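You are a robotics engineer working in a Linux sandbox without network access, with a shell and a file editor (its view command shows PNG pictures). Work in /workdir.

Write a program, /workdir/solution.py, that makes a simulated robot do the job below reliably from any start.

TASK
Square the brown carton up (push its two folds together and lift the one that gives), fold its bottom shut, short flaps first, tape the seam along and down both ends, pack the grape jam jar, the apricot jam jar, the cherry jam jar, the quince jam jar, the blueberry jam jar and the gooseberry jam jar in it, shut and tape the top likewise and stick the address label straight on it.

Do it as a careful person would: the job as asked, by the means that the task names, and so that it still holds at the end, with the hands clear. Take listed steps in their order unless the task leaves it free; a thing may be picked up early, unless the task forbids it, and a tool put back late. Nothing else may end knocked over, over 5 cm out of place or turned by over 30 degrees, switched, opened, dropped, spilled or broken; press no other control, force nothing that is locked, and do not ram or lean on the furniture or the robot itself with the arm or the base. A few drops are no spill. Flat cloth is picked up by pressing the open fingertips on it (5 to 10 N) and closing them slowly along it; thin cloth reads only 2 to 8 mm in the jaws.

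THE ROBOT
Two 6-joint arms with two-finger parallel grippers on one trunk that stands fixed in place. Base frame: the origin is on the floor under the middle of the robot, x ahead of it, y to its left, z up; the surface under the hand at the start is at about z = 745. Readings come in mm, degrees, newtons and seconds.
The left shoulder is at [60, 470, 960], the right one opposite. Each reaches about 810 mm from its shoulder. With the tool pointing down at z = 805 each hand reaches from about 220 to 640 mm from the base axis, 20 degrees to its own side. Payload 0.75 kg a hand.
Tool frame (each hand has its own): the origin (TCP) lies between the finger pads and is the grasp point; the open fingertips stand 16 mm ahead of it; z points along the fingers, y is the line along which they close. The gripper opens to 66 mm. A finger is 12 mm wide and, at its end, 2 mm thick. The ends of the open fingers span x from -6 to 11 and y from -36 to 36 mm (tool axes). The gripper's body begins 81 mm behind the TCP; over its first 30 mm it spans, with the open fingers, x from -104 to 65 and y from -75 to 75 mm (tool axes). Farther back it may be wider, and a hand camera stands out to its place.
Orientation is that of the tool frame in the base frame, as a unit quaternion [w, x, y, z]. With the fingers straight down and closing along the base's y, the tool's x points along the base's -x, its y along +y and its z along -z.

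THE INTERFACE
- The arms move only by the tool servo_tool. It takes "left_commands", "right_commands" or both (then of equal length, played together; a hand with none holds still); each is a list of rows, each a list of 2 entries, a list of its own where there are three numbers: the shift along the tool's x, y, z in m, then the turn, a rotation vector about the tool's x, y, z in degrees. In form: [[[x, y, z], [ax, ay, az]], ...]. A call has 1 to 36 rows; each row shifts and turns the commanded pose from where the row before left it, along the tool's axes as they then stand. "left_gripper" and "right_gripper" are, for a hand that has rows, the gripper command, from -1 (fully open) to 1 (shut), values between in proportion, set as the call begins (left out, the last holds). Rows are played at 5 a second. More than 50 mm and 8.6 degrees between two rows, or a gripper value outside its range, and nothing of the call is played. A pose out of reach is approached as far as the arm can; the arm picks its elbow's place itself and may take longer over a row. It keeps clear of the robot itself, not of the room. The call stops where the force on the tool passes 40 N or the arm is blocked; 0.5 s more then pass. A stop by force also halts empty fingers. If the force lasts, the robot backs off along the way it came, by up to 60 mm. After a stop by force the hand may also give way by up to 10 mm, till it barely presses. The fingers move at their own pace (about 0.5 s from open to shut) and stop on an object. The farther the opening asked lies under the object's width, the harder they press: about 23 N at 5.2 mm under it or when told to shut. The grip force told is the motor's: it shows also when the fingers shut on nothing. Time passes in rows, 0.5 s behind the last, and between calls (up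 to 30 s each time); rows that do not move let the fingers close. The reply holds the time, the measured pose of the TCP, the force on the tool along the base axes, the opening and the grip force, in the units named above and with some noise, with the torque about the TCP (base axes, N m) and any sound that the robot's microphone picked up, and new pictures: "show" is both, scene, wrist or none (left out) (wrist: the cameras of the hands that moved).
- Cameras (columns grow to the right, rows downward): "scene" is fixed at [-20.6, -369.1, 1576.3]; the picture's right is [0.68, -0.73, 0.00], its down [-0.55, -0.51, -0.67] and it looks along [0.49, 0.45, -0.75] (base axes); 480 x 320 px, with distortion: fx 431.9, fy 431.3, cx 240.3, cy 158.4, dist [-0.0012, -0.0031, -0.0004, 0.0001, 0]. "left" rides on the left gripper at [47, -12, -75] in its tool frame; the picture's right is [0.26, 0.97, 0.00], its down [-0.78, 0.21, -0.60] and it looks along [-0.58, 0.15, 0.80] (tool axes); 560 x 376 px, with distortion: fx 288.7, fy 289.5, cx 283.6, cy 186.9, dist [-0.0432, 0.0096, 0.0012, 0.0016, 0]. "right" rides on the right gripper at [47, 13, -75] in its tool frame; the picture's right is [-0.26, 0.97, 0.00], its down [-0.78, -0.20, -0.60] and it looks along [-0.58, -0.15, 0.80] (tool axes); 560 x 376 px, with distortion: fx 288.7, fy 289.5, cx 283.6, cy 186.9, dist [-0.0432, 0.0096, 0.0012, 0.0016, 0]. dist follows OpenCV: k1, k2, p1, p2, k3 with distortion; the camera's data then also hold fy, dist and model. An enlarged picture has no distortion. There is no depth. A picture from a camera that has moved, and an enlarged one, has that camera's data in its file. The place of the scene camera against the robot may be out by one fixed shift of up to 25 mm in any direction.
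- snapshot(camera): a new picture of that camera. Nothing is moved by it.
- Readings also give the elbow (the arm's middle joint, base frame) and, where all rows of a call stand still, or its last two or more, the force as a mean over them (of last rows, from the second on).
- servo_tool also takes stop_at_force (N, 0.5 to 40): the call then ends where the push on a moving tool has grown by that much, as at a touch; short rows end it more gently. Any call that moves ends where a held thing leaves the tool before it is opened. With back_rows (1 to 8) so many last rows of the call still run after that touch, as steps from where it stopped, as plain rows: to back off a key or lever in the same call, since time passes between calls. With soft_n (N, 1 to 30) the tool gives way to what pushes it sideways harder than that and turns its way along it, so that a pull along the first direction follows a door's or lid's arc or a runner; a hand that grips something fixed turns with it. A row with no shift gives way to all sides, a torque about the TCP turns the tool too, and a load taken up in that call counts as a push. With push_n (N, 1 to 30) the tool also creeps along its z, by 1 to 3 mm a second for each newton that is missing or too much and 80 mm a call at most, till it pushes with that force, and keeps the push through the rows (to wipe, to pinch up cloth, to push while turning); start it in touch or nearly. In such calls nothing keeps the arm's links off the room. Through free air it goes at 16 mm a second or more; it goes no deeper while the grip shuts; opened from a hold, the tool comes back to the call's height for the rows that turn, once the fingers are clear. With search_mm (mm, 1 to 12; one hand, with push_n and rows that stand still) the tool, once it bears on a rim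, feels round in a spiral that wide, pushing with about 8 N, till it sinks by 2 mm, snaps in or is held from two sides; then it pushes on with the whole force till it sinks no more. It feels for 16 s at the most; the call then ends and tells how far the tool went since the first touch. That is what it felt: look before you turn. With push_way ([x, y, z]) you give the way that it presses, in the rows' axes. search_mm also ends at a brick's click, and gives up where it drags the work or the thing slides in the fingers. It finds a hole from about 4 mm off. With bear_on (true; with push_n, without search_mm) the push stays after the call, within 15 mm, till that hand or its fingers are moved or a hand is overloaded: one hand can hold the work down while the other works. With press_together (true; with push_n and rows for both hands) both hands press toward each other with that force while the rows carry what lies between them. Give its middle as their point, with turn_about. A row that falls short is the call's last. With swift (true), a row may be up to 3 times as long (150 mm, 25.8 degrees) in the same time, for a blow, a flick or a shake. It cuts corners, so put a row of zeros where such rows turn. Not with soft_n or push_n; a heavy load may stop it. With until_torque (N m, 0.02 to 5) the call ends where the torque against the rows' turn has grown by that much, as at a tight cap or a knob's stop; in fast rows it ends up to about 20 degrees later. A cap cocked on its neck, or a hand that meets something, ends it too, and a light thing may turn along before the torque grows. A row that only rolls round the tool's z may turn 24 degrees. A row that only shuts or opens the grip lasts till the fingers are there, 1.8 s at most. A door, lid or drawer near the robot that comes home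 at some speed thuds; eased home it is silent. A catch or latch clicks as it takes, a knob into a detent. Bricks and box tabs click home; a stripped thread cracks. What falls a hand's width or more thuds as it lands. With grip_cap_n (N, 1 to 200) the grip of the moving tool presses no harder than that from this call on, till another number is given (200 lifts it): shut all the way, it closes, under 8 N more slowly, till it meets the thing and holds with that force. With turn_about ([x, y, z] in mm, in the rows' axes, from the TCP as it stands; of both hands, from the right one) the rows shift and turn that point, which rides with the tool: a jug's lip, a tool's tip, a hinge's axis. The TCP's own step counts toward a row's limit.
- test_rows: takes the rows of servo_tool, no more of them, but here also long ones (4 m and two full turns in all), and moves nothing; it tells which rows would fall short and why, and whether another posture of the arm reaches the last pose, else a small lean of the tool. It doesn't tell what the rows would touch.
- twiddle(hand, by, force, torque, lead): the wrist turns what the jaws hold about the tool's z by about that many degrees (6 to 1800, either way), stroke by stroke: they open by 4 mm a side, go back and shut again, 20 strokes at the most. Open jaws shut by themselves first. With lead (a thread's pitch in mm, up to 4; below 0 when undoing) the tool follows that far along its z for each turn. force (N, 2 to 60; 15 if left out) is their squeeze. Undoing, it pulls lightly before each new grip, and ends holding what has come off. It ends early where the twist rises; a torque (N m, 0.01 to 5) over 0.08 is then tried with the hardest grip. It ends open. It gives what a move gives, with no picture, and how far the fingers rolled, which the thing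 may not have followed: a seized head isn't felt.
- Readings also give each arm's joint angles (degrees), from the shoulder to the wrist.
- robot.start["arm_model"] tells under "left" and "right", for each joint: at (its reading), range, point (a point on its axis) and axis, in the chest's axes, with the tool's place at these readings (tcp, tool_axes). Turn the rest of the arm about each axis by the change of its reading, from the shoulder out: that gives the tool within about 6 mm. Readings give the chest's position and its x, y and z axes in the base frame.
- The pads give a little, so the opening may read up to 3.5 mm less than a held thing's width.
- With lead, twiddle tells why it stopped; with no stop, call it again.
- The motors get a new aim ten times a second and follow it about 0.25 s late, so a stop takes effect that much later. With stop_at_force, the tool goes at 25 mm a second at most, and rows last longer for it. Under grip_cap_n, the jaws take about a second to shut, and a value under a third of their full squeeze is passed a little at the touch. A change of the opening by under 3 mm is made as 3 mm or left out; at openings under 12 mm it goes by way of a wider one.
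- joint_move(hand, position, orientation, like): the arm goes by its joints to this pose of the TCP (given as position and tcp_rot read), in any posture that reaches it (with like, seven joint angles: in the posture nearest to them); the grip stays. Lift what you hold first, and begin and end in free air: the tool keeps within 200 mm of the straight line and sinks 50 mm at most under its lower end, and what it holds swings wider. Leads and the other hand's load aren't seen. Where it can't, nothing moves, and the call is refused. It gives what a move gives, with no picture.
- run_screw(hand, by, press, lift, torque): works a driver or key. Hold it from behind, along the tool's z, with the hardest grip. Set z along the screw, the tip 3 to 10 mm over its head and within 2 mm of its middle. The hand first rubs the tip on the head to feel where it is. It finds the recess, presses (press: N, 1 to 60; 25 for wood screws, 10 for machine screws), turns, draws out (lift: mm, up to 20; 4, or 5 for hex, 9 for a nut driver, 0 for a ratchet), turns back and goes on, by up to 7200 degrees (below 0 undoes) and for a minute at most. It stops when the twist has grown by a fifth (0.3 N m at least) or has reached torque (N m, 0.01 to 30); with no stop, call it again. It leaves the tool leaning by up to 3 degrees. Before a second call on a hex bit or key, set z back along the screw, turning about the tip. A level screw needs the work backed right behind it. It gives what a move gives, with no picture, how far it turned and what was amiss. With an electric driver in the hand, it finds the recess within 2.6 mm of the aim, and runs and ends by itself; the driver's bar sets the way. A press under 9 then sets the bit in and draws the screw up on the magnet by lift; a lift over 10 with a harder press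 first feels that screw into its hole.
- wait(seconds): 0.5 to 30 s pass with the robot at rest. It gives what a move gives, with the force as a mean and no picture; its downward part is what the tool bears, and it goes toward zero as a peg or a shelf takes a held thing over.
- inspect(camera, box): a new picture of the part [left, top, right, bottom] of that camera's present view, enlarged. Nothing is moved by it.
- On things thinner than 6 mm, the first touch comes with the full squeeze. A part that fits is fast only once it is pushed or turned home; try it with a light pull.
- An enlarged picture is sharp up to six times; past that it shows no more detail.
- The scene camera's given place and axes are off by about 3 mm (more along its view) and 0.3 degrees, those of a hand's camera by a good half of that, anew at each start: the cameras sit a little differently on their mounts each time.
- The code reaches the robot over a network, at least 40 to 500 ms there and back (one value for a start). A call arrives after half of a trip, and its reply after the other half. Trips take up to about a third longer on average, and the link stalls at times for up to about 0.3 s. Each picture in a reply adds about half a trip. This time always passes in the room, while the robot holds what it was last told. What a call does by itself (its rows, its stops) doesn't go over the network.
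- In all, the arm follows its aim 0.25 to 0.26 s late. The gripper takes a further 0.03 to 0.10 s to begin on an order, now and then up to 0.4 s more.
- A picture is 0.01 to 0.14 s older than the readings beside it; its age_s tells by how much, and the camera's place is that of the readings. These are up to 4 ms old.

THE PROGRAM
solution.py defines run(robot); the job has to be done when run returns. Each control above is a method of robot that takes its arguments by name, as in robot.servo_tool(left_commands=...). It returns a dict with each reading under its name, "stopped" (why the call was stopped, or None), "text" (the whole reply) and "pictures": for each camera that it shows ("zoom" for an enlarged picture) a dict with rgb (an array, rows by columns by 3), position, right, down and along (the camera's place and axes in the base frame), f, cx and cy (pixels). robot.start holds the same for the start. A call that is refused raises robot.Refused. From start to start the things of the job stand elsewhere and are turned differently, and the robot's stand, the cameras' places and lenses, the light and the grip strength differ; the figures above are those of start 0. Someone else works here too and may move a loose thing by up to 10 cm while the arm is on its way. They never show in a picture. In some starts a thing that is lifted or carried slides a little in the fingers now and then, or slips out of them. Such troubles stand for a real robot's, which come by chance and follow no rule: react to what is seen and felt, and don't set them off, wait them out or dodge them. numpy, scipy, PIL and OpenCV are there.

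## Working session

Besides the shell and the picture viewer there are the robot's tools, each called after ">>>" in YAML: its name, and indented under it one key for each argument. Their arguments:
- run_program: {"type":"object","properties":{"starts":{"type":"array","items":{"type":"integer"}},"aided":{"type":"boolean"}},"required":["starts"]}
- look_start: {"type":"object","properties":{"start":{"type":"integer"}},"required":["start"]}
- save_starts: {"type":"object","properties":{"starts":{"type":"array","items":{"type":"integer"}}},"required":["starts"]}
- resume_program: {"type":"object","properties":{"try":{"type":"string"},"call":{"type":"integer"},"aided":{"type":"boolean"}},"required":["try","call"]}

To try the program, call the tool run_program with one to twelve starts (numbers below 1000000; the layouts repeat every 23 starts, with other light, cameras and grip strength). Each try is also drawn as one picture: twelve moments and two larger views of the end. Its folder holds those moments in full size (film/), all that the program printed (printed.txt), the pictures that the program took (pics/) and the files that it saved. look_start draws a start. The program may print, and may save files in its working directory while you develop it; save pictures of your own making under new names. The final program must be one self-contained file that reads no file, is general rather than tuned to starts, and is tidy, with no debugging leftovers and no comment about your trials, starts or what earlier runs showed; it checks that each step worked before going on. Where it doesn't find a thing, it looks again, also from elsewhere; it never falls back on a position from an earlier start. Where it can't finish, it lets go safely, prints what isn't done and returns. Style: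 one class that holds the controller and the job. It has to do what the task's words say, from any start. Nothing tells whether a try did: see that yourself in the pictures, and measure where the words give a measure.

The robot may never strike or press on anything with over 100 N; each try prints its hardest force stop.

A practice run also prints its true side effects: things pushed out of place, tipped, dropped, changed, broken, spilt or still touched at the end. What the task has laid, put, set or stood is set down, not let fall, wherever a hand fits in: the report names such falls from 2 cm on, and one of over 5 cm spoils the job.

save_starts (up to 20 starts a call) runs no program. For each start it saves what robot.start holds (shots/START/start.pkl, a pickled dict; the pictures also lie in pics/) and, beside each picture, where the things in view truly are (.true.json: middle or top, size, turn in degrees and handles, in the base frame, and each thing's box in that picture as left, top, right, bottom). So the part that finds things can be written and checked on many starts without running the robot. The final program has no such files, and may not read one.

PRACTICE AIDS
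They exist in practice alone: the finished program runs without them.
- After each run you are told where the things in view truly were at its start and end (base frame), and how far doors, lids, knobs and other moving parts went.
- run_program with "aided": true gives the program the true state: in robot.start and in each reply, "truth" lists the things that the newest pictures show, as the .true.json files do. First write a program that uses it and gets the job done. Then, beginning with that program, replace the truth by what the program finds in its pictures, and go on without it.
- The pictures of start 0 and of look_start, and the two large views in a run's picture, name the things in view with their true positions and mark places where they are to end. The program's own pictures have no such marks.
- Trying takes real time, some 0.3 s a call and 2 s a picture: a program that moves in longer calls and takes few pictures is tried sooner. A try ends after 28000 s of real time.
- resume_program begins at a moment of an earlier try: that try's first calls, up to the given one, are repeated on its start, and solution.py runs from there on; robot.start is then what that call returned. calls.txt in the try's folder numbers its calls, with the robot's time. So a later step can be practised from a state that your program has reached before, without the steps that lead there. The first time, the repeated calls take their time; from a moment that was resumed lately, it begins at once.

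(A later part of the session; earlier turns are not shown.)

>>> run_program:
  starts: [1]
  aided: true

```text
start 1: the program ran to its end; ended at 36 s after 18 calls; force stops 0; side effects: none; picture: runs/004_start1/film.png
truly, at the start (base frame, mm): grape jam jar middle [573.0, 439.0, 783.0], turned 136.0 degrees; brown carton inside top [314.0, -72.0, 818.0], turned 11.0 degrees; apricot jam jar middle [517.0, 510.0, 783.0], turned 114.0 degrees; cherry jam jar middle [504.0, 385.0, 783.0], turned 148.0 degrees; quince jam jar middle [448.0, 455.0, 783.0], turned 123.0 degrees; blueberry jam jar middle [435.0, 330.0, 783.0], turned 128.0 degrees; gooseberry jam jar middle [379.0, 400.0, 783.0], turned 140.0 degrees; address label middle [441.0, -212.0, 820.0], turned -96.0 degrees; brown carton front top flap middle [290.0, 52.0, 747.0], turned to 0.0 degrees (shut 90.0, open 0.0); brown carton left wall middle [276.0, -36.0, 753.0], turned to 2.0 degrees (shut 90.0, open 0.0); brown carton left top flap middle [262.0, 43.0, 753.0], turned to 0.0 degrees (shut 90.0, open 0.0); brown carton back wall middle [443.0, -5.0, 756.0], turned to 178.0 degrees (shut 90.0, open 0.0); brown carton back top flap middle [428.0, 78.0, 756.0], turned to 0.0 degrees (shut 90.0, open 0.0); brown carton front bottom flap middle [321.0, -113.0, 747.0], turned to 0.0 degrees (shut 90.0, open 0.0); brown carton left bottom flap middle [291.0, -115.0, 753.0], turned to 0.0 degrees (shut 90.0, open 0.0); brown carton back bottom flap middle [459.0, -87.0, 756.0], turned to 0.0 degrees (shut 90.0, open 0.0)
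truly, at the end (base frame, mm): grape jam jar middle [573.0, 439.0, 783.0], turned 136.0 degrees; brown carton inside top [314.0, -72.0, 818.0], turned 11.0 degrees; apricot jam jar middle [517.0, 510.0, 783.0], turned 114.0 degrees; cherry jam jar middle [504.0, 385.0, 783.0], turned 148.0 degrees; quince jam jar middle [448.0, 455.0, 783.0], turned 123.0 degrees; blueberry jam jar middle [435.0, 330.0, 783.0], turned 128.0 degrees; gooseberry jam jar middle [379.0, 400.0, 783.0], turned 140.0 degrees; address label middle [441.0, -212.0, 820.0], turned -96.0 degrees; jam jar board middle [476.0, 420.0, 750.0], turned 128.0 degrees; label feeder middle [467.0, -215.0, 782.0], turned -96.0 degrees; red tape gun middle [407.0, -427.0, 774.0], turned 6.0 degrees; brown carton left bottom flap middle [291.0, -115.0, 753.0], turned to 0.0 degrees (shut 90.0, open 0.0); brown carton front bottom flap middle [321.0, -113.0, 747.0], turned to 0.0 degrees (shut 90.0, open 0.0); brown carton back bottom flap middle [459.0, -87.0, 756.0], turned to 0.0 degrees (shut 90.0, open 0.0); brown carton left wall middle [276.0, -36.0, 753.0], turned to 2.0 degrees (shut 90.0, open 0.0)
truly, parts that move: brown carton front top flap turns from 90 (shut) to 0 (open) degrees: 0 at the start, 0 to 0 on the way, 0 at the end; brown carton left wall turns from 90 (shut) to 0 (open) degrees: 2 at the start, 2 to 2 on the way, 2 at the end; brown carton left top flap turns from 90 (shut) to 0 (open) degrees: 0 at the start, 0 to 0 on the way, 0 at the end; brown carton back wall turns from 90 (shut) to 0 (open) degrees: 178 at the start, 178 to 178 on the way, 178 at the end; brown carton back top flap turns from 90 (shut) to 0 (open) degrees: 0 at the start, 0 to 0 on the way, 0 at the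 end; brown carton front bottom flap turns from 90 (shut) to 0 (open) degrees: 0 at the start, 0 to 0 on the way, 0 at the end; brown carton left bottom flap turns from 90 (shut) to 0 (open) degrees: 0 at the start, 0 to 0 on the way, 0 at the end; brown carton back bottom flap turns from 90 (shut) to 0 (open) degrees: 0 at the start, 0 to 0 on the way, 0 at the end
from here)', 'truth': [{'name': 'grape jam jar', 'centre': [573.0, 439.0, 783.0], 'size': [50.0, 50.0, 57.0], 'yaw': 136.0, 'tilt': 0, 'foot_top_z': [755.0, 812.0]}, {'name': 'brown carton inside', 'top': [314.0, -72.0, 818.0], 'size': [188.0, 128.0], 'yaw': 11.0}, {'name': 'apricot jam jar', 'centre': [517.0, 510.0, 783.0], 'size': [50.0, 50.0, 57.0], 'yaw': 114.0, 'tilt': 0, 'foot_top_z': [755.0, 812.0]}, {'name': 'cherry jam jar', 'centre': [504.0, 385.0, 783.0], 'size': [50.0, 50.0, 57.0], 'yaw': 148.0, 'tilt': 0, 'foot_top_z': [755.0, 812.0]}, {'name': 'quince jam jar', 'centre': [448.0, 455.0, 783.0], 'size': [50.0, 50.0, 57.0], 'yaw': 123.0, 'tilt': 0, 'foot_top_z': [755.0, 812.0]}, {'name': 'blueberry jam jar', 'centre': [435.0, 330.0, 783.0], 'size': [50.0, 50.0, 57.0], 'yaw': 128.0, 'tilt': 0, 'foot_top_z': [755.0, 812.0]}, {'name': 'gooseberry jam jar', 'centre': [379.0, 400.0, 783.0], 'size': [50.0, 50.0, 57.0], 'yaw': 140.0, 'tilt': 0, 'foot_top_z': [755.0, 812.0]}, {'name': 'address label', 'centre': [441.0, -212.0, 820.0], 'size': [76.0, 114.0, 0.0], 'yaw': -96.0, 'tilt': 0, 'foot_top_z': [819.0, 821.0]}, {'name': 'jam jar board', 'centre': [476.0, 420.0, 750.0], 'size': [180.0, 270.0, 10.0], 'yaw': 128.0, 'tilt': 0, 'foot_top_z': [745.0, 755.0]}, {'name': 'label feeder', 'centre': [467.0, -215.0, 782.0], 'size': [120.0, 118.0, 75.0], 'yaw': -96.0, 'tilt': 0, 'foot_top_z': [745.0, 820.0]}, {'name':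 'red tape gun', 'centre': [407.0, -427.0, 774.0], 'size': [307.0, 125.0, 58.0], 'yaw': 6.0, 'tilt': 0, 'foot_top_z': [745.0, 803.0], 'handles': [[316.0, -455.0, 774.0]]}, {'name': 'brown carton left bottom flap', 'centre': [291.0, -115.0, 753.0], 'handles': [[318.0, -137.0, 754.0]], 'moves': 'turns', 'axis': [0.98, 0.18, 0.03], 'pivot': [284.0, -80.0, 753.0], 'now': 0.0, 'shut_open': [90.0, 0.0]}, {'name': 'brown carton front bottom flap', 'centre': [321.0, -113.0, 747.0], 'handles': [[295.0, -146.0, 747.0]], 'moves': 'turns', 'axis': [-0.98, -0.18, 0.0], 'pivot': [315.0, -78.0, 747.0], 'now': 0.0, 'shut_open': [90.0, 0.0]}, {'name': 'brown carton back bottom flap', 'centre': [459.0, -87.0, 756.0], 'handles': [[496.0, -108.0, 756.0]], 'moves': 'turns', 'axis': [0.98, 0.18, 0.0], 'pivot': [452.0, -52.0, 756.0], 'now': 0.0, 'shut_open': [90.0, 0.0]}, {'name': 'brown carton left wall', 'centre': [276.0, -36.0, 753.0], 'moves': 'turns', 'axis': [0.18, -0.98, 0.0], 'pivot': [345.0, -23.0, 754.0], 'now': 2.0, 'shut_open': [90.0, 0.0]}], 'pictures': {}}
```

```bash
cd /workdir; ls runs/004_start1 runs/004_start1/*/; cat runs/004_start1/calls.txt | cut -c1-200; grep -v "^\[{" runs/004_start1/printed.txt | cut -c1-900 | head -90
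```

```text
runs/004_start1:
calls.txt
film
film.png
pics
printed.txt
solution.py

runs/004_start1/film/:
00_0s.png
01_4s.png
02_9s.png
03_11s.png
04_14s.png
05_16s.png
06_19s.png
07_22s.png
08_28s.png
09_31s.png
10_35s.png
11_36s.png

runs/004_start1/pics/:
000_left.json
000_left.png
000_right.json
000_right.png
000_scene.json
000_scene.png
002_right.json
002_right.png
002_scene.json
002_scene.png
003_zoom.json
003_zoom.png
004_zoom.json
004_zoom.png
005_zoom.json
005_zoom.png
006_zoom.json
006_zoom.png
007_right.json
007_right.png
007_scene.json
007_scene.png
008_right.json
008_right.png
008_scene.json
008_scene.png
009_right.json
009_right.png
009_scene.json
009_scene.png
010_right.json
010_right.png
010_scene.json
010_scene.png
011_right.json
011_right.png
011_scene.json
011_scene.png
012_right.json
012_right.png
012_scene.json
012_scene.png
013_right.json
013_right.png
013_scene.json
013_scene.png
014_right.json
014_right.png
014_scene.json
014_scene.png
015_right.json
015_right.png
015_scene.json
015_scene.png
016_zoom.json
016_zoom.png
017_zoom.json
017_zoom.png
1 1.9 s servo_tool
2 4.2 s servo_tool
3 4.7 s inspect
4 5.1 s inspect
5 5.5 s inspect
6 5.8 s inspect
7 8.7 s servo_tool
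8 10.9 s servo_tool
9 14.1 s servo_tool
10 16.3 s servo_tool
11 18.7 s servo_tool
12 22.3 s servo_tool
13 27.9 s servo_tool
14 30.9 s servo_tool
15 34.5 s servo_tool
16 35.0 s inspect
17 35.4 s inspect
18 35.8 s test_rows
['Refused', '__class__', '__copy__', '__deepcopy__', '__delattr__', '__dict__', '__dir__', '__doc__', '__eq__', '__firstlineno__', '__format__', '__ge__', '__getattr__', '__getattribute__', '__getstate__', '__gt__', '__hash__', '__init__', '__init_subclass__', '__le__', '__lt__', '__module__', '__ne__', '__new__', '__reduce__', '__reduce_ex__', '__repr__', '__setattr__', '__sizeof__', '__static_attributes__', '__str__', '__subclasshook__', '__weakref__', '_answer', '_n', 'start']
t: 1.9
left_position: [302.1, 448.8, 1049.9]
left_tcp_rot: [0.0, 0.001, 1.0, 0.0]
left_ft_force: [5.7, -1.4, 2.1]
left_mean force: [5.69, -2.03, 2.72]
left_torque: [0.06, -0.09, 0.09]
left_gripper_width: 65.9
left_grasp_force: 0.2
left_joint angles: [5.0, -22.0, 0.0, 114.1, 0.0, 87.9, 4.9]
left_elbow: [2.8, 475.0, 1260.9]
right_position: [349.8, 16.6, 954.0]
right_tcp_rot: [-0.006, -0.005, 1.0, -0.009]
right_ft_force: [-1.4, -3.0, 0.6]
right_mean force: [-1.29, -2.6, 0.9]
right_torque: [0.0, 0.12, 0.03]
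right_gripper_width: 65.9
right_grasp_force: 0.1
right_joint angles: [59.2, 54.1, 0.0, 23.2, 0.2, 103.9, 58.6]
right_elbow: [202.1, -230.9, 1087.8]
left joints allow a turn about the tool's z of: [180.0, -170.0]
chest position: [-0.1, 0.1, 960.3]
chest axes: [[1.0, 0.0, 0.0], [0.0, 1.0, 0.0], [0.0, 0.0, 1.0]]
ERR left [ 2.1 -1.2 -0.1] [ 0.   0.  -0.1]
t: 4.2
left_position: [301.8, 448.8, 1049.8]
left_tcp_rot: [0.0, 0.001, 1.0, -0.001]
left_ft_force: [5.2, -1.7, 2.3]
left_mean force: [5.66, -1.9, 1.97]
left_torque: [0.07, -0.06, 0.09]
left_gripper_width: 65.9
left_grasp_force: 0.1
left_joint angles: [5.0, -22.0, 0.0, 114.1, 0.1, 87.9, 4.8]
left_elbow: [2.9, 474.9, 1259.9]
right_position: [330.3, -49.5, 1045.3]
right_tcp_rot: [0.299, 0.0, 0.954, -0.004]
right_ft_force: [5.1, 12.0, 3.2]
right_mean force: [5.01, 11.75, 2.43]
right_torque: [-0.09, 0.14, 0.0]
right_gripper_width: 65.9
right_grasp_force: 0.0
right_joint angles: [69.7, 18.3, 0.0, 74.9, -33.6, 76.3, 74.8]
right_elbow: [112.1, -329.0, 1225.9]
right joints allow a turn about the tool's z of: [100.0, -250.0]
chest position: [-0.1, 0.1, 960.3]
chest axes: [[1.0, 0.0, 0.0], [0.0, 1.0, 0.0], [0.0, 0.0, 1.0]]
ERR right [ 0.3  0.5 -4.7] [-0.4  0.2 -0.1]
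2.39 times; it has an f, cx and cy of its own
2.39 times; it has an f, cx and cy of its own
2.36 times; it has an f, cx and cy of its own
2.37 times; it has an f, cx and cy of its own
t: 8.7
left_position: [301.4, 449.1, 1049.4]
left_tcp_rot: [0.0, 0.0, 1.0, -0.001]
left_ft_force: [4.3, -1.5, 1.9]
left_mean force: [4.68, -1.84, 1.18]
left_torque: [0.01, -0.09, 0.11]
left_gripper_width: 65.9
left_grasp_force: 0.1
left_joint angles: [4.9, -22.0, 0.0, 114.2, 0.1, 87.9, 4.8]
left_elbow: [2.9, 474.9, 1259.9]
right_position: [379.6, -249.0, 1001.3]
right_tcp_rot: [0.001, -0.001, 1.0, 0.008]
right_ft_force: [3.1, 3.4, 1.8]
right_mean force: [4.49, 3.29, 1.6]
right_torque: [-0.02, -0.13, -0.09]
right_gripper_width: 65.9
right_grasp_force: 0.0
right_joint angles: [34.3, 6.1, 0.0, 93.8, 0.7, 79.6, 34.0]
right_elbow: [134.9, -419.0, 1252.1]
right joints allow a turn about the tool's z of: [140.0, -210.0]
chest position: [-0.1, 0.1, 960.3]
chest axes: [[1.0, 0.0, 0.0], [0.0, 1.0, 0.0], [0.0, 0.0, 1.0]]
ERR right [-0.4  1.   1.3] [ 0.9 -0.1  0.1]
t: 10.9
left_position: [301.2, 449.1, 1049.3]
left_tcp_rot: [0.0, 0.0, 1.0, -0.001]
left_ft_force: [5.3, -1.9, 1.5]
left_mean force: [4.12, -1.32, 1.08]
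left_torque: [0.06, -0.06, 0.1]
left_gripper_width: 65.9
left_grasp_force: 0.1
left_joint angles: [4.9, -22.0, 0.0, 114.2, 0.1, 87.9, 4.8]
left_elbow: [2.9, 474.9, 1259.9]
right_position: [381.3, -249.4, 903.5]
right_tcp_rot: [0.174, 0.002, 0.985, 0.008]
right_ft_force: [2.9, 1.7, 1.9]
right_mean force: [3.74, 1.97, 1.1]
right_torque: [-0.1, 0.14, 0.03]
right_gripper_width: 65.9
```

View /workdir/runs/004_start1/film.png

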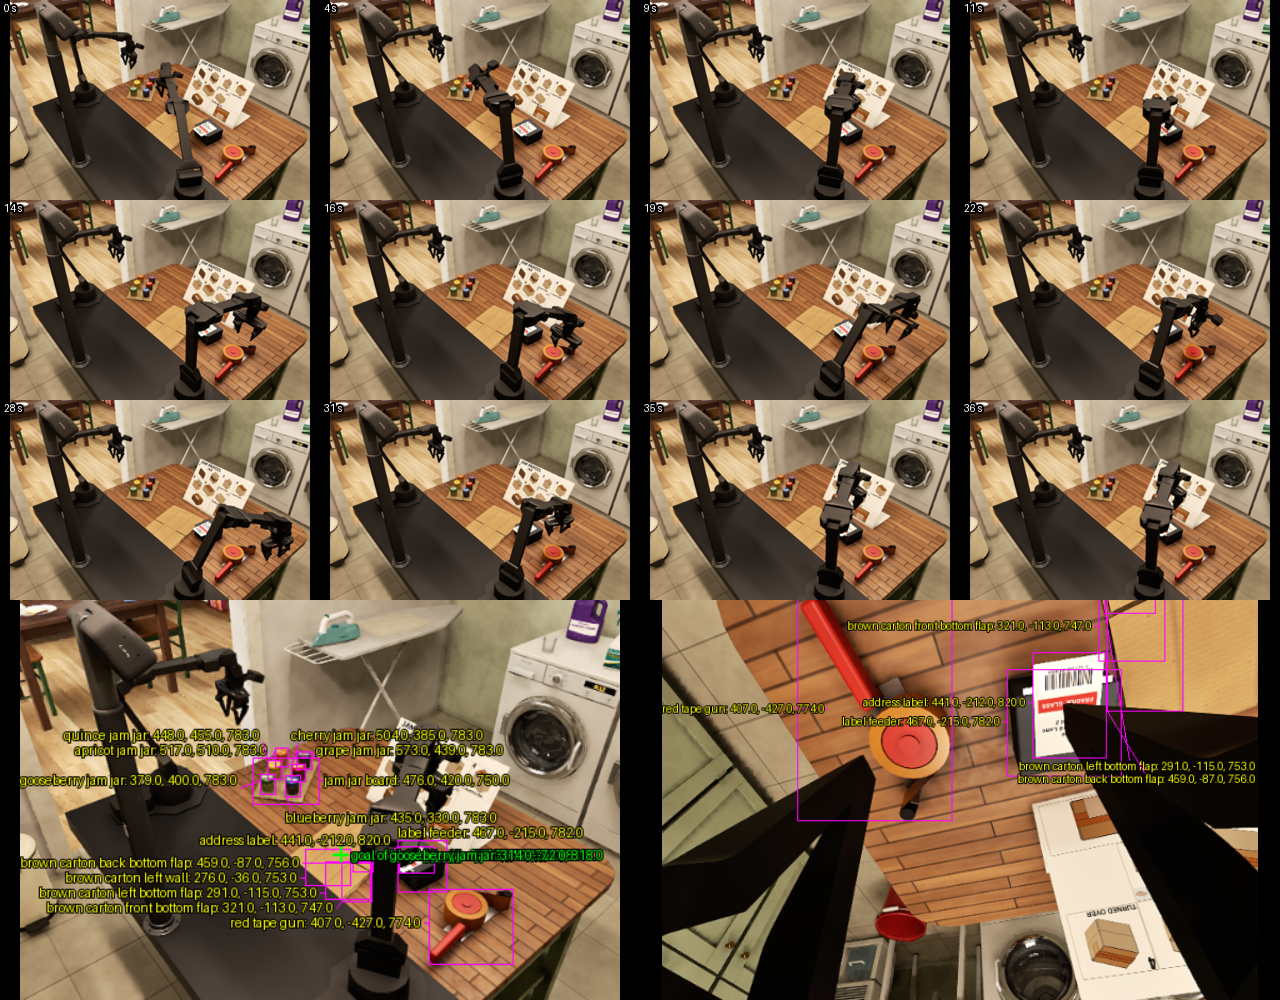

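```bash
cd /workdir; cat > mont.py <<'EOF'
import cv2,numpy as np,sys,os,glob
def mont(files,cols=3,scale=1.0,out='v/m.png',rot=False):
    ims=[]
    for f in files:
        im=cv2.imread(f) if isinstance(f,str) else f
        if rot: im=np.ascontiguousarray(im[::-1,::-1])
        if scale!=1: im=cv2.resize(im,None,fx=scale,fy=scale,interpolation=cv2.INTER_CUBIC if scale>1 else cv2.INTER_AREA)
        if isinstance(f,str): cv2.putText(im,os.path.basename(f)[:-4],(3,16),0,0.55,(255,255,0),2)
        ims.append(im)
    H=max(i.shape[0] for i in ims);W=max(i.shape[1] for i in ims)
    rows=(len(ims)+cols-1)//cols
    M=np.zeros((rows*H,cols*W,3),np.uint8)
    for k,im in enumerate(ims): M[k//cols*H:k//cols*H+im.shape[0],k%cols*W:k%cols*W+im.shape[1]]=im
    cv2.imwrite(out,M)
if __name__=='__main__':
    mont(sys.argv[4:],int(sys.argv[2]),float(sys.argv[3]),sys.argv[1])
EOF
P=runs/004_start1/pics; python3 -c "
from mont import *
P='$P'
mont([f'{P}/00{i}_zoom.png' for i in (6,5,4,3)],2,1.3,'v/a.png',rot=True)
mont([f'{P}/0{i:02d}_right.png' for i in (2,7,8,9,10,11,12,13,14)],3,1,'v/b.png')
"; grep ERR runs/004_start1/printed.txt; tail -1 runs/004_start1/printed.txt | cut -c1-600
```

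```text
ERR left [ 2.1 -1.2 -0.1] [ 0.   0.  -0.1]
ERR right [ 0.3  0.5 -4.7] [-0.4  0.2 -0.1]
ERR right [-0.4  1.   1.3] [ 0.9 -0.1  0.1]
ERR right [1.3 0.6 3.5] [ 0.9 -0.  -0.1]
ERR right [-4.3  0.8 -4.6] [1.5 0.2 0.1]
ERR right [0.5 0.8 0.4] [ 1.5 -0.5 -0.3]
ERR right [-2.3  0.  -3.2] [1.7 0.3 0. ]
ERR right [-0.8  0.9 -7.7] [1.2 0.9 0.2]
ERR right [-1.8  5.3 -7.5] [1.9 0.5 0. ]
ERR right [-2.5  0.5 -7.9] [0.8 0.9 0.3]
ERR right [-1.4 -3.9 -5.5] [ 0.6  0.7 -0.1]
{'stopped': None, 'text': 'right hand would fall short: row 2 (row 2: joint 2 at its end (1 is at the shoulder); short by 191.0 mm and 0.0 degrees; no clear posture reaches the last pose from here)', 'right hand would fall short': 'row 2 (row 2: joint 2 at its end (1 is at the shoulder); short by 191.0 mm and 0.0 degrees; no clear posture reaches the last pose from here)', 'truth': [{'name': 'grape jam jar', 'centre': [573.0, 439.0, 783.0], 'size': [50.0, 50.0, 57.0], 'yaw': 136.0, 'tilt': 0, 'foot_top_z': [755.0, 812.0]}, {'name': 'brown carton inside', 'top': [314.0, -72.0, 818.0], 'size': [
```

View /workdir/v/a.png

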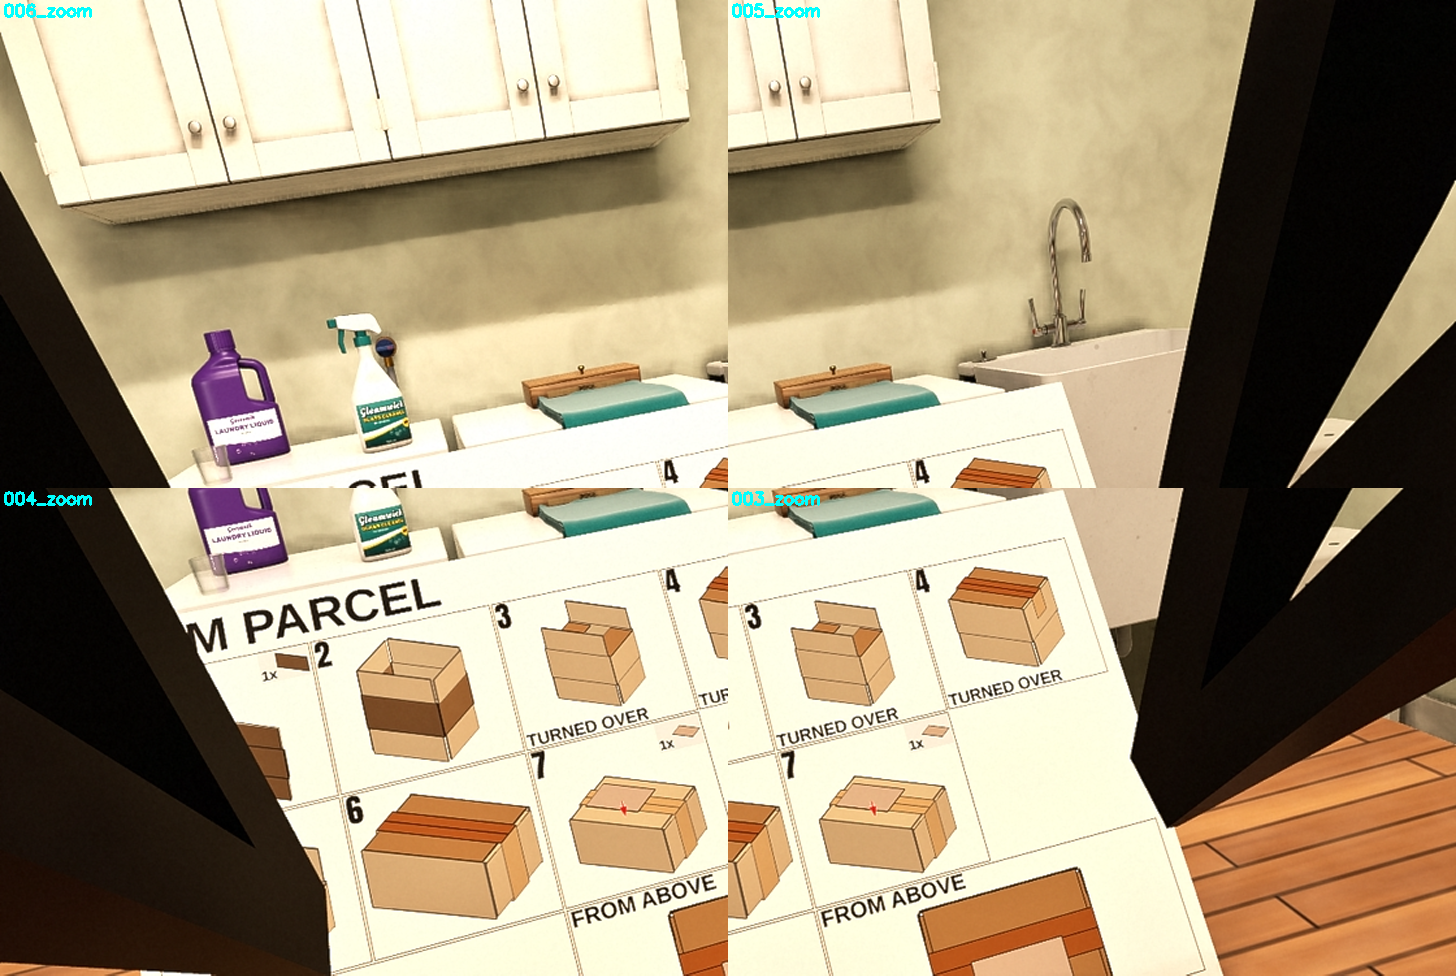

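View /workdir/v/b.png

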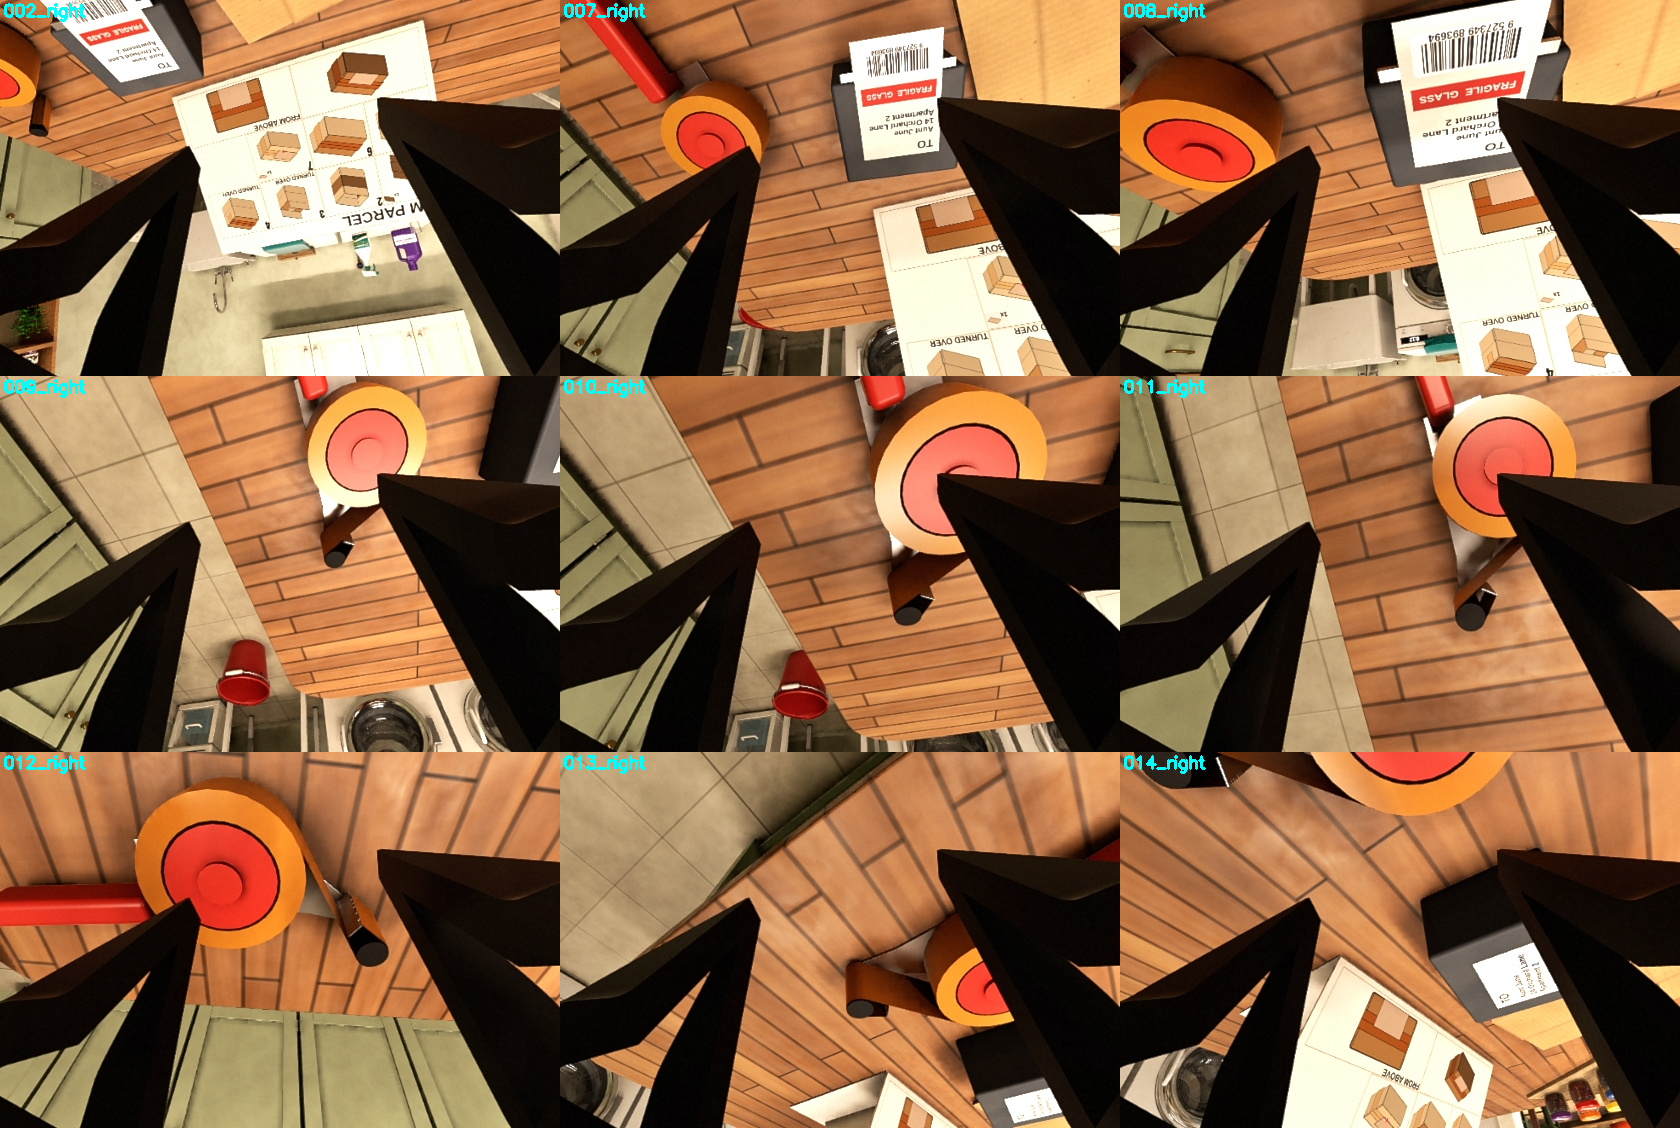

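```bash
cd /workdir
cat > solution.py <<'EOF'
import numpy as np, json, pickle
from scipy.spatial.transform import Rotation as Ro
def q2R(q): return Ro.from_quat([q[1],q[2],q[3],q[0]]).as_matrix()
def R2q(R):
    q=Ro.from_matrix(R).as_quat(); return [q[3],q[0],q[1],q[2]]
def down(yaw=0,pitch=0,roll=0):
    R0=np.array([[-1,0,0],[0,1,0],[0,0,-1.]])
    return Ro.from_euler('z',yaw,degrees=True).as_matrix()@Ro.from_euler('y',pitch,degrees=True).as_matrix()@Ro.from_euler('x',roll,degrees=True).as_matrix()@R0
LOG=[]
class B:
    def __init__(s,robot):
        s.r=robot; s.last=robot.start
        s.cmd={h:(np.array(s.last[h+'_position'],float),q2R(s.last[h+'_tcp_rot'])) for h in('left','right')}
    def rep(s,h,r,tag):
        p,R=s.cmd[h]; LOG.append((h,p,R,r))
        print(tag,h,r['t'],r[h+'_position'],'ERR',np.round(np.array(r[h+'_position'])-p,1),np.round(Ro.from_matrix(q2R(r[h+'_tcp_rot'])@R.T).as_rotvec(degrees=True),1),r[h+'_ft_force'],r['stopped'])
    def jm(s,h,p,R):
        r=s.r.joint_move(hand=h,position=list(map(float,p)),orientation=R2q(R)); s.cmd[h]=(np.array(p,float),R); s.rep(h,r,'jm')
    def go(s,h,p,R,step=30,show='none',**k):
        p0,R0=s.cmd[h]; p=np.array(p,float)
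        rv=Ro.from_matrix(R0.T@R).as_rotvec()
        n=int(max(1,np.ceil(np.linalg.norm(p-p0)/step),np.ceil(np.degrees(np.linalg.norm(rv))/7)))
        rows=[];Rc=R0
        for i in range(n):
            rows.append([list(Rc.T@(p-p0)/n/1000),list(np.degrees(rv)/n)]); Rc=Rc@Ro.from_rotvec(rv/n).as_matrix()
        rows+= [[[0,0,0],[0,0,0]]]*2
        r=s.r.servo_tool(**{h+'_commands':rows},show=show,**k); s.last=r
        s.cmd[h]=(p,R); s.rep(h,r,'go')
        return r
def run(robot):
    b=B(robot)
    T={t['name']:t for t in robot.start['truth']}
    c=np.mean([t['centre'] for k,t in T.items() if k.endswith('jar')],0)
    b.jm('left',[350,400,1000],down(0))
    for i in range(3): b.go('left',[350,400,1000],down(0))
    b.rep('left',robot.wait(seconds=5),'wait')
    for yaw,pitch,roll in [(0,20,0),(0,0,0),(0,-20,0),(0,-45,0),(40,0,0),(80,10,0),(-40,0,0),(-80,10,0),(-130,20,0),(0,20,30),(0,20,-30),(0,20,0)]:
        R=down(yaw,pitch,roll)
        pc=np.array([47,-12,-75.]); a=np.array([-.58,.15,.8]); a=a+0.25*np.array([.78,-.21,.6]); a/=np.linalg.norm(a)
        p=c+[0,0,29]-R@(pc+330*a)
        if p[2]<880: p[2]=880
        b.go('left',p,R,show='wrist')
    b.go('left',[300,200,900],down(0))
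    b.go('left',[300,200,790],down(0),left_gripper=1)
    r=b.go('left',[300,200,740],down(0),step=3,stop_at_force=5); print(r['text'])
    b.go('left',[300,200,740],down(0))
    b.go('left',[300,200,790],down(0))
    b.go('left',[300,200,790],down(0))
    b.jm('left',[300,200,800],down(0))
    for z in (770,765,760,755,750,745): b.go('left',[300,200,z],down(0))
    b.go('left',[300,200,800],down(0))
    b.go('left',[300,400,1000],down(0))
    b.jm('right',[400,-450,1000],down(0))
    for p,R in [([480,-440,900],down(0,35)),([540,-440,880],down(0,45)),([380,-440,900],down(0,35)),([540,-470,870],down(90,-10)),([520,-400,870],down(150,10)),([400,-560,850],down(90,-10))]:
        b.go('right',[p[0],p[1],930],R)
        b.go('right',p,R,show='wrist',right_gripper=1)
        b.go('right',[p[0],p[1],930],R)
    pickle.dump(LOG,open('log.pkl','wb'))
EOF
```

```text
(no output)
```

>>> run_program:
  starts: [1]
  aided: true

```text
start 1: the program ran to its end; ended at 109 s after 51 calls; force stops 1, the hardest at 40 N; side effects: none; picture: runs/005_start1/film.png
truly, at the start (base frame, mm): grape jam jar middle [573.0, 439.0, 783.0], turned 136.0 degrees; brown carton inside top [314.0, -72.0, 818.0], turned 11.0 degrees; apricot jam jar middle [517.0, 510.0, 783.0], turned 114.0 degrees; cherry jam jar middle [504.0, 385.0, 783.0], turned 148.0 degrees; quince jam jar middle [448.0, 455.0, 783.0], turned 123.0 degrees; blueberry jam jar middle [435.0, 330.0, 783.0], turned 128.0 degrees; gooseberry jam jar middle [379.0, 400.0, 783.0], turned 140.0 degrees; address label middle [441.0, -212.0, 820.0], turned -96.0 degrees; brown carton front top flap middle [290.0, 52.0, 747.0], turned to 0.0 degrees (shut 90.0, open 0.0); brown carton left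 wall middle [276.0, -36.0, 753.0], turned to 2.0 degrees (shut 90.0, open 0.0); brown carton left top flap middle [262.0, 43.0, 753.0], turned to 0.0 degrees (shut 90.0, open 0.0); brown carton back wall middle [443.0, -5.0, 756.0], turned to 178.0 degrees (shut 90.0, open 0.0); brown carton back top flap middle [428.0, 78.0, 756.0], turned to 0.0 degrees (shut 90.0, open 0.0); brown carton front bottom flap middle [321.0, -113.0, 747.0], turned to 0.0 degrees (shut 90.0, open 0.0); brown carton left bottom flap middle [291.0, -115.0, 753.0], turned to 0.0 degrees (shut 90.0, open 0.0); brown carton back bottom flap middle [459.0, -87.0, 756.0], turned to 0.0 degrees (shut 90.0, open 0.0)
truly, at the end (base frame, mm): grape jam jar middle [573.0, 439.0, 783.0], turned 136.0 degrees; brown carton inside top [314.0, -72.0, 818.0], turned 11.0 degrees; apricot jam jar middle [517.0, 510.0, 783.0], turned 114.0 degrees; cherry jam jar middle [504.0, 385.0, 783.0], turned 148.0 degrees; quince jam jar middle [448.0, 455.0, 783.0], turned 123.0 degrees; blueberry jam jar middle [435.0, 330.0, 783.0], turned 128.0 degrees; gooseberry jam jar middle [379.0, 400.0, 783.0], turned 140.0 degrees; address label middle [441.0, -212.0, 820.0], turned -96.0 degrees; red tape gun middle [407.0, -427.0, 774.0], turned 6.0 degrees; jam jar board middle [476.0, 420.0, 750.0], turned 128.0 degrees; label feeder middle [467.0, -215.0, 782.0], turned -96.0 degrees; brown carton back top flap middle [428.0, 78.0, 756.0], turned to 0.0 degrees (shut 90.0, open 0.0); brown carton left top flap middle [262.0, 43.0, 753.0], turned to 0.0 degrees (shut 90.0, open 0.0); brown carton right top flap middle [458.0, 79.0, 749.0], turned to -0.0 degrees (shut 90.0, open 0.0)
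truly, parts that move: brown carton front top flap turns from 90 (shut) to 0 (open) degrees: 0 at the start, 0 to 0 on the way, 0 at the end; brown carton left wall turns from 90 (shut) to 0 (open) degrees: 2 at the start, 2 to 2 on the way, 2 at the end; brown carton left top flap turns from 90 (shut) to 0 (open) degrees: 0 at the start, 0 to 0 on the way, 0 at the end; brown carton back wall turns from 90 (shut) to 0 (open) degrees: 178 at the start, 178 to 178 on the way, 178 at the end; brown carton back top flap turns from 90 (shut) to 0 (open) degrees: 0 at the start, 0 to 0 on the way, 0 at the end; brown carton front bottom flap turns from 90 (shut) to 0 (open) degrees: 0 at the start, 0 to 0 on the way, 0 at the end; brown carton left bottom flap turns from 90 (shut) to 0 (open) degrees: 0 at the start, 0 to 0 on the way, 0 at the end; brown carton back bottom flap turns from 90 (shut) to 0 (open) degrees: 0 at the start, 0 to 0 on the way, 0 at the end
] ERR [-0.9  3.3  7. ] [ 0.3  0.2 -0.1] [-5.8, 9.0, 28.8] None
go left 65.3 [300.2, 205.4, 762.5] ERR [ 0.2  5.4 12.5] [ 0.6  0.2 -0.1] [0.3, 1.6, 1.8] stopped in row 3 (left hand): the force on the tool passed its limit at 40 N (the readings are from after the stop); the commanded pose is now the measured one
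go left 66.6 [300.5, 204.8, 762.2] ERR [ 0.5  4.8 17.2] [ 0.5  0.  -0.1] [-2.7, 3.7, 11.2] None
go left 68.2 [297.3, 208.6, 804.9] ERR [-2.7  8.6  4.9] [1.4 0.9 0. ] [-0.2, 0.6, -6.3] None
go left 71.4 [296.4, 401.8, 1007.9] ERR [-3.6  1.8  7.9] [ 0.3  1.1 -0.1] [0.5, -1.0, -4.2] None
jm right 73.9 [400.1, -448.0, 992.4] ERR [ 0.1  2.  -7.6] [-0.2  1.3 -0.2] [8.2, 1.1, 0.9] None
go right 76.1 [477.0, -438.4, 922.6] ERR [-3.   1.6 -7.4] [-0.2  1.   0.4] [-12.5, 0.0, 0.2] None
go right 77.4 [478.7, -437.8, 895.8] ERR [-1.3  2.2 -4.2] [-0.1  0.4  0.1] [-4.1, 0.6, 2.4] None
go right 78.9 [475.8, -438.2, 911.8] ERR [ -4.2   1.8 -18.2] [-0.1  2.6  0.3] [1.0, 0.9, -5.2] None
go right 79.9 [500.8, -438.4, 921.1] ERR [-39.2   1.6  -8.9] [ 0.1 -5.1  0.3] [-15.7, -0.3, -0.4] None
go right 81.4 [508.2, -437.8, 874.7] ERR [-31.8   2.2  -5.3] [ 0.  -5.6  0.1] [1.1, 0.7, 2.2] None
go right 83.1 [500.6, -438.7, 910.6] ERR [-39.4   1.3 -19.4] [ 0.  -3.5  0.4] [0.8, 0.4, -4.5] None
go right 85.5 [343.5, -442.3, 905.4] ERR [-36.5  -2.3 -24.6] [-0.2 -4.6 -0.2] [8.8, -0.4, -2.3] None
go right 86.8 [346.7, -442.0, 880.6] ERR [-33.3  -2.  -19.4] [-0.2 -5.7 -0.3] [1.0, -0.7, 3.1] None
go right 88.3 [338.7, -442.4, 902.8] ERR [-41.3  -2.4 -27.2] [-0.2 -4.1 -0.2] [0.0, -0.1, -5.4] None
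go right 92.5 [498.9, -468.5, 921.9] ERR [-41.1   1.5  -8.1] [-0.1 -4.7 -0. ] [-9.0, 0.9, -0.7] None
go right 94.0 [508.3, -469.0, 866.3] ERR [-31.7   1.   -3.7] [-0.2 -5.3 -0.1] [0.9, 0.5, 3.0] None
go right 95.7 [497.9, -467.8, 911.0] ERR [-42.1   2.2 -19. ] [ 0.2 -3.6  0.3] [0.6, 0.2, -4.4] None
go right 98.7 [482.1, -401.7, 915.5] ERR [-37.9  -1.7 -14.5] [-0.1 -4.5 -0.8] [8.9, 1.9, -1.5] None
go right 100.2 [488.9, -400.1, 865.1] ERR [-31.1  -0.1  -4.9] [-0.  -5.7  0.1] [1.0, -0.3, 3.4] None
go right 101.9 [478.9, -403.3, 910.8] ERR [-41.1  -3.3 -19.2] [-0.6 -3.9 -0.7] [0.8, 0.8, -5.5] None
go right 104.9 [363.3, -558.9, 908.6] ERR [-36.7   1.1 -21.4] [ 0.4 -4.9  0.5] [7.1, -2.8, -1.8] None
go right 106.6 [371.5, -561.2, 833.7] ERR [-28.5  -1.2 -16.3] [ 0.1 -5.6 -0.6] [0.9, -1.2, 3.3] None
go right 108.5 [359.8, -556.5, 903.7] ERR [-40.2   3.5 -26.3] [ 0.8 -4.3  0.2] [0.9, -0.5, -6.2] None
```

```bash
cd /workdir; D=$(ls -d runs/* | tail -1); ls $D; cat $D/printed.txt | cut -c1-200
```

```text
calls.txt
film
film.png
log.pkl
pics
printed.txt
solution.py
jm left 1.0 [351.3, 401.5, 993.8] ERR [ 1.3  1.5 -6.2] [ 0.2  1.  -0.2] [7.4, -0.4, 0.9] None
go left 2.4 [350.8, 401.6, 993.7] ERR [ 0.8  1.6 -6.3] [ 0.2  1.1 -0.1] [8.1, -0.5, 1.4] None
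go left 3.7 [350.5, 401.5, 993.5] ERR [ 0.5  1.5 -6.5] [ 0.2  1.1 -0.1] [7.3, 0.2, 1.1] None
go left 5.1 [350.3, 401.5, 993.5] ERR [ 0.3  1.5 -6.5] [ 0.2  1.1 -0.1] [6.3, -0.8, 0.4] None
wait left 10.8 [349.8, 401.4, 993.4] ERR [-0.2  1.4 -6.6] [ 0.2  1.1 -0.2] [5.4, -0.7, -0.4] None
go left 13.0 [480.8, 398.5, 1047.5] ERR [-1.9 -2.1 -6.3] [ 0.2  1.1 -0. ] [-13.7, 0.8, -5.1] None
go left 14.9 [400.3, 403.1, 1032.6] ERR [ 0.7  2.5 -8.9] [0.1 1.4 0.1] [9.8, -0.2, 2.3] None
go left 16.8 [325.5, 403.0, 996.4] ERR [-0.2  2.4 -5.1] [0.2 1.4 0. ] [6.7, 0.1, 2.4] None
go left 18.8 [258.6, 402.1, 918.3] ERR [-1.1  1.5 -1.9] [0.5 0.4 0.2] [3.6, -2.6, 2.1] None
go left 21.9 [426.4, 354.1, 1033.9] ERR [-3.5 -1.9 -7.6] [ 0.3  1.2 -0.8] [-8.4, 1.2, -4.0] None
go left 24.4 [485.7, 380.2, 1042.9] ERR [-3.1 -1.4 -8.3] [ 0.3  1.3 -0.6] [-10.8, 1.5, -4.4] None
go left 29.3 [405.6, 451.1, 1033.1] ERR [ 0.5 -3.1 -8.4] [-0.2  1.4  0.1] [9.5, -2.4, 3.3] None
go left 31.8 [448.5, 452.8, 1044.2] ERR [-2.4  1.5 -7. ] [0.1 1.1 0.6] [-8.4, 1.8, -4.4] None
go left 34.7 [457.7, 427.6, 1043.5] ERR [  0.8   0.5 -10.3] [0.1 1.3 0.5] [8.8, -2.3, 3.0] None
go left 39.2 [468.0, 295.9, 1009.4] ERR [-0.9  7.5 -6.4] [-0.   1.7 -3.5] [-13.3, 8.9, -3.8] None
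go left 42.3 [486.3, 521.4, 1024.5] ERR [10.8  3.5 -9.4] [-0.4  2.1 -3.1] [-14.5, -4.5, -3.3] None
go left 44.5 [487.7, 404.0, 1045.9] ERR [ 5.   3.4 -7.9] [-0.7  1.6 -3.8] [-15.1, 2.7, -5.2] None
go left 48.0 [291.8, 216.5, 896.6] ERR [-8.2 16.5 -3.4] [ 0.3  1.7 -3.4] [5.8, -4.4, -0.7] None
go left 50.0 [292.8, 215.4, 790.5] ERR [-7.2 15.4  0.5] [-0.1  0.8 -3.3] [1.4, -0.9, 3.2] None
go left 53.2 [291.7, 215.3, 762.2] ERR [-8.3 15.3 22.2] [-0.1  0.8 -3.3] [-0.2, 1.2, 2.1] stopped in row 13 (left hand): the force on the tool changed by as much as was asked; the commanded pose now l
t: 53.2
left_position: [291.7, 215.3, 762.2]
left_tcp_rot: [-0.007, 0.029, 1.0, -0.001]
left_ft_force: [-0.2, 1.2, 2.1]
left_torque: [-0.07, -0.01, -0.04]
left_gripper_width: 0.0
left_grasp_force: 25.5
left_joint angles: [47.3, 24.1, 0.0, 121.6, 1.2, 34.9, 43.0]
left_elbow: [180.0, 340.2, 1210.1]
right_position: [349.5, 16.5, 954.5]
right_tcp_rot: [-0.006, -0.005, 1.0, -0.01]
right_ft_force: [-7.9, -13.4, -2.3]
right_torque: [0.08, -0.02, -0.01]
right_gripper_width: 65.9
right_grasp_force: 0.1
right_joint angles: [59.2, 54.3, 0.0, 22.7, 0.1, 104.3, 58.6]
right_elbow: [201.9, -231.0, 1087.0]
left joints allow a turn about the tool's z of: [220.0, -130.0]
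chest position: [-0.2, 0.1, 960.3]
chest axes: [[1.0, 0.0, 0.0001], [0.0, 1.0, 0.0], [-0.0001, 0.0, 1.0]]
stopped in row 13 (left hand): the force on the tool changed by as much as was asked; the commanded pose now lies on the row's line, as far along as the tool got
go left 54.6 [291.7, 215.3, 762.3] ERR [-8.3 15.3 22.3] [-0.1  0.8 -3.3] [-0.8, 0.7, 1.3] None
go left 56.1 [289.0, 218.9, 806.2] ERR [-11.   18.9  16.2] [ 0.8  1.6 -3.6] [0.0, 0.1, -5.7] None
go left 57.5 [289.2, 218.6, 806.5] ERR [-10.8  18.6  16.5] [ 0.8  1.6 -3.6] [0.6, 0.0, -5.9] None
jm left 58.5 [296.1, 206.5, 796.3] ERR [-3.9  6.5 -3.7] [ 0.8  0.7 -0.1] [-3.6, 5.5, 1.9] None
go left 59.9 [299.0, 203.4, 768.0] ERR [-1.   3.4 -2. ] [0.3 0.3 0. ] [0.2, 0.8, 4.2] None
go left 61.3 [299.0, 203.4, 762.8] ERR [-1.   3.4 -2.2] [0.3 0.3 0. ] [0.1, 1.1, 3.5] None
go left 62.6 [299.0, 203.4, 762.2] ERR [-1.   3.4  2.2] [ 0.3  0.3 -0.1] [-2.6, 4.5, 14.6] None
go left 64.0 [299.1, 203.3, 762.0] ERR [-0.9  3.3  7. ] [ 0.3  0.2 -0.1] [-5.8, 9.0, 28.8] None
go left 65.3 [300.2, 205.4, 762.5] ERR [ 0.2  5.4 12.5] [ 0.6  0.2 -0.1] [0.3, 1.6, 1.8] stopped in row 3 (left hand): the force on the tool passed its limit at 40 N (the readings are from after the s
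go left 66.6 [300.5, 204.8, 762.2] ERR [ 0.5  4.8 17.2] [ 0.5  0.  -0.1] [-2.7, 3.7, 11.2] None
go left 68.2 [297.3, 208.6, 804.9] ERR [-2.7  8.6  4.9] [1.4 0.9 0. ] [-0.2, 0.6, -6.3] None
go left 71.4 [296.4, 401.8, 1007.9] ERR [-3.6  1.8  7.9] [ 0.3  1.1 -0.1] [0.5, -1.0, -4.2] None
jm right 73.9 [400.1, -448.0, 992.4] ERR [ 0.1  2.  -7.6] [-0.2  1.3 -0.2] [8.2, 1.1, 0.9] None
go right 76.1 [477.0, -438.4, 922.6] ERR [-3.   1.6 -7.4] [-0.2  1.   0.4] [-12.5, 0.0, 0.2] None
go right 77.4 [478.7, -437.8, 895.8] ERR [-1.3  2.2 -4.2] [-0.1  0.4  0.1] [-4.1, 0.6, 2.4] None
go right 78.9 [475.8, -438.2, 911.8] ERR [ -4.2   1.8 -18.2] [-0.1  2.6  0.3] [1.0, 0.9, -5.2] None
go right 79.9 [500.8, -438.4, 921.1] ERR [-39.2   1.6  -8.9] [ 0.1 -5.1  0.3] [-15.7, -0.3, -0.4] None
go right 81.4 [508.2, -437.8, 874.7] ERR [-31.8   2.2  -5.3] [ 0.  -5.6  0.1] [1.1, 0.7, 2.2] None
go right 83.1 [500.6, -438.7, 910.6] ERR [-39.4   1.3 -19.4] [ 0.  -3.5  0.4] [0.8, 0.4, -4.5] None
go right 85.5 [343.5, -442.3, 905.4] ERR [-36.5  -2.3 -24.6] [-0.2 -4.6 -0.2] [8.8, -0.4, -2.3] None
go right 86.8 [346.7, -442.0, 880.6] ERR [-33.3  -2.  -19.4] [-0.2 -5.7 -0.3] [1.0, -0.7, 3.1] None
go right 88.3 [338.7, -442.4, 902.8] ERR [-41.3  -2.4 -27.2] [-0.2 -4.1 -0.2] [0.0, -0.1, -5.4] None
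go right 92.5 [498.9, -468.5, 921.9] ERR [-41.1   1.5  -8.1] [-0.1 -4.7 -0. ] [-9.0, 0.9, -0.7] None
go right 94.0 [508.3, -469.0, 866.3] ERR [-31.7   1.   -3.7] [-0.2 -5.3 -0.1] [0.9, 0.5, 3.0] None
go right 95.7 [497.9, -467.8, 911.0] ERR [-42.1   2.2 -19. ] [ 0.2 -3.6  0.3] [0.6, 0.2, -4.4] None
go right 98.7 [482.1, -401.7, 915.5] ERR [-37.9  -1.7 -14.5] [-0.1 -4.5 -0.8] [8.9, 1.9, -1.5] None
go right 100.2 [488.9, -400.1, 865.1] ERR [-31.1  -0.1  -4.9] [-0.  -5.7  0.1] [1.0, -0.3, 3.4] None
go right 101.9 [478.9, -403.3, 910.8] ERR [-41.1  -3.3 -19.2] [-0.6 -3.9 -0.7] [0.8, 0.8, -5.5] None
go right 104.9 [363.3, -558.9, 908.6] ERR [-36.7   1.1 -21.4] [ 0.4 -4.9  0.5] [7.1, -2.8, -1.8] None
go right 106.6 [371.5, -561.2, 833.7] ERR [-28.5  -1.2 -16.3] [ 0.1 -5.6 -0.6] [0.9, -1.2, 3.3] None
go right 108.5 [359.8, -556.5, 903.7] ERR [-40.2   3.5 -26.3] [ 0.8 -4.3  0.2] [0.9, -0.5, -6.2] None
```

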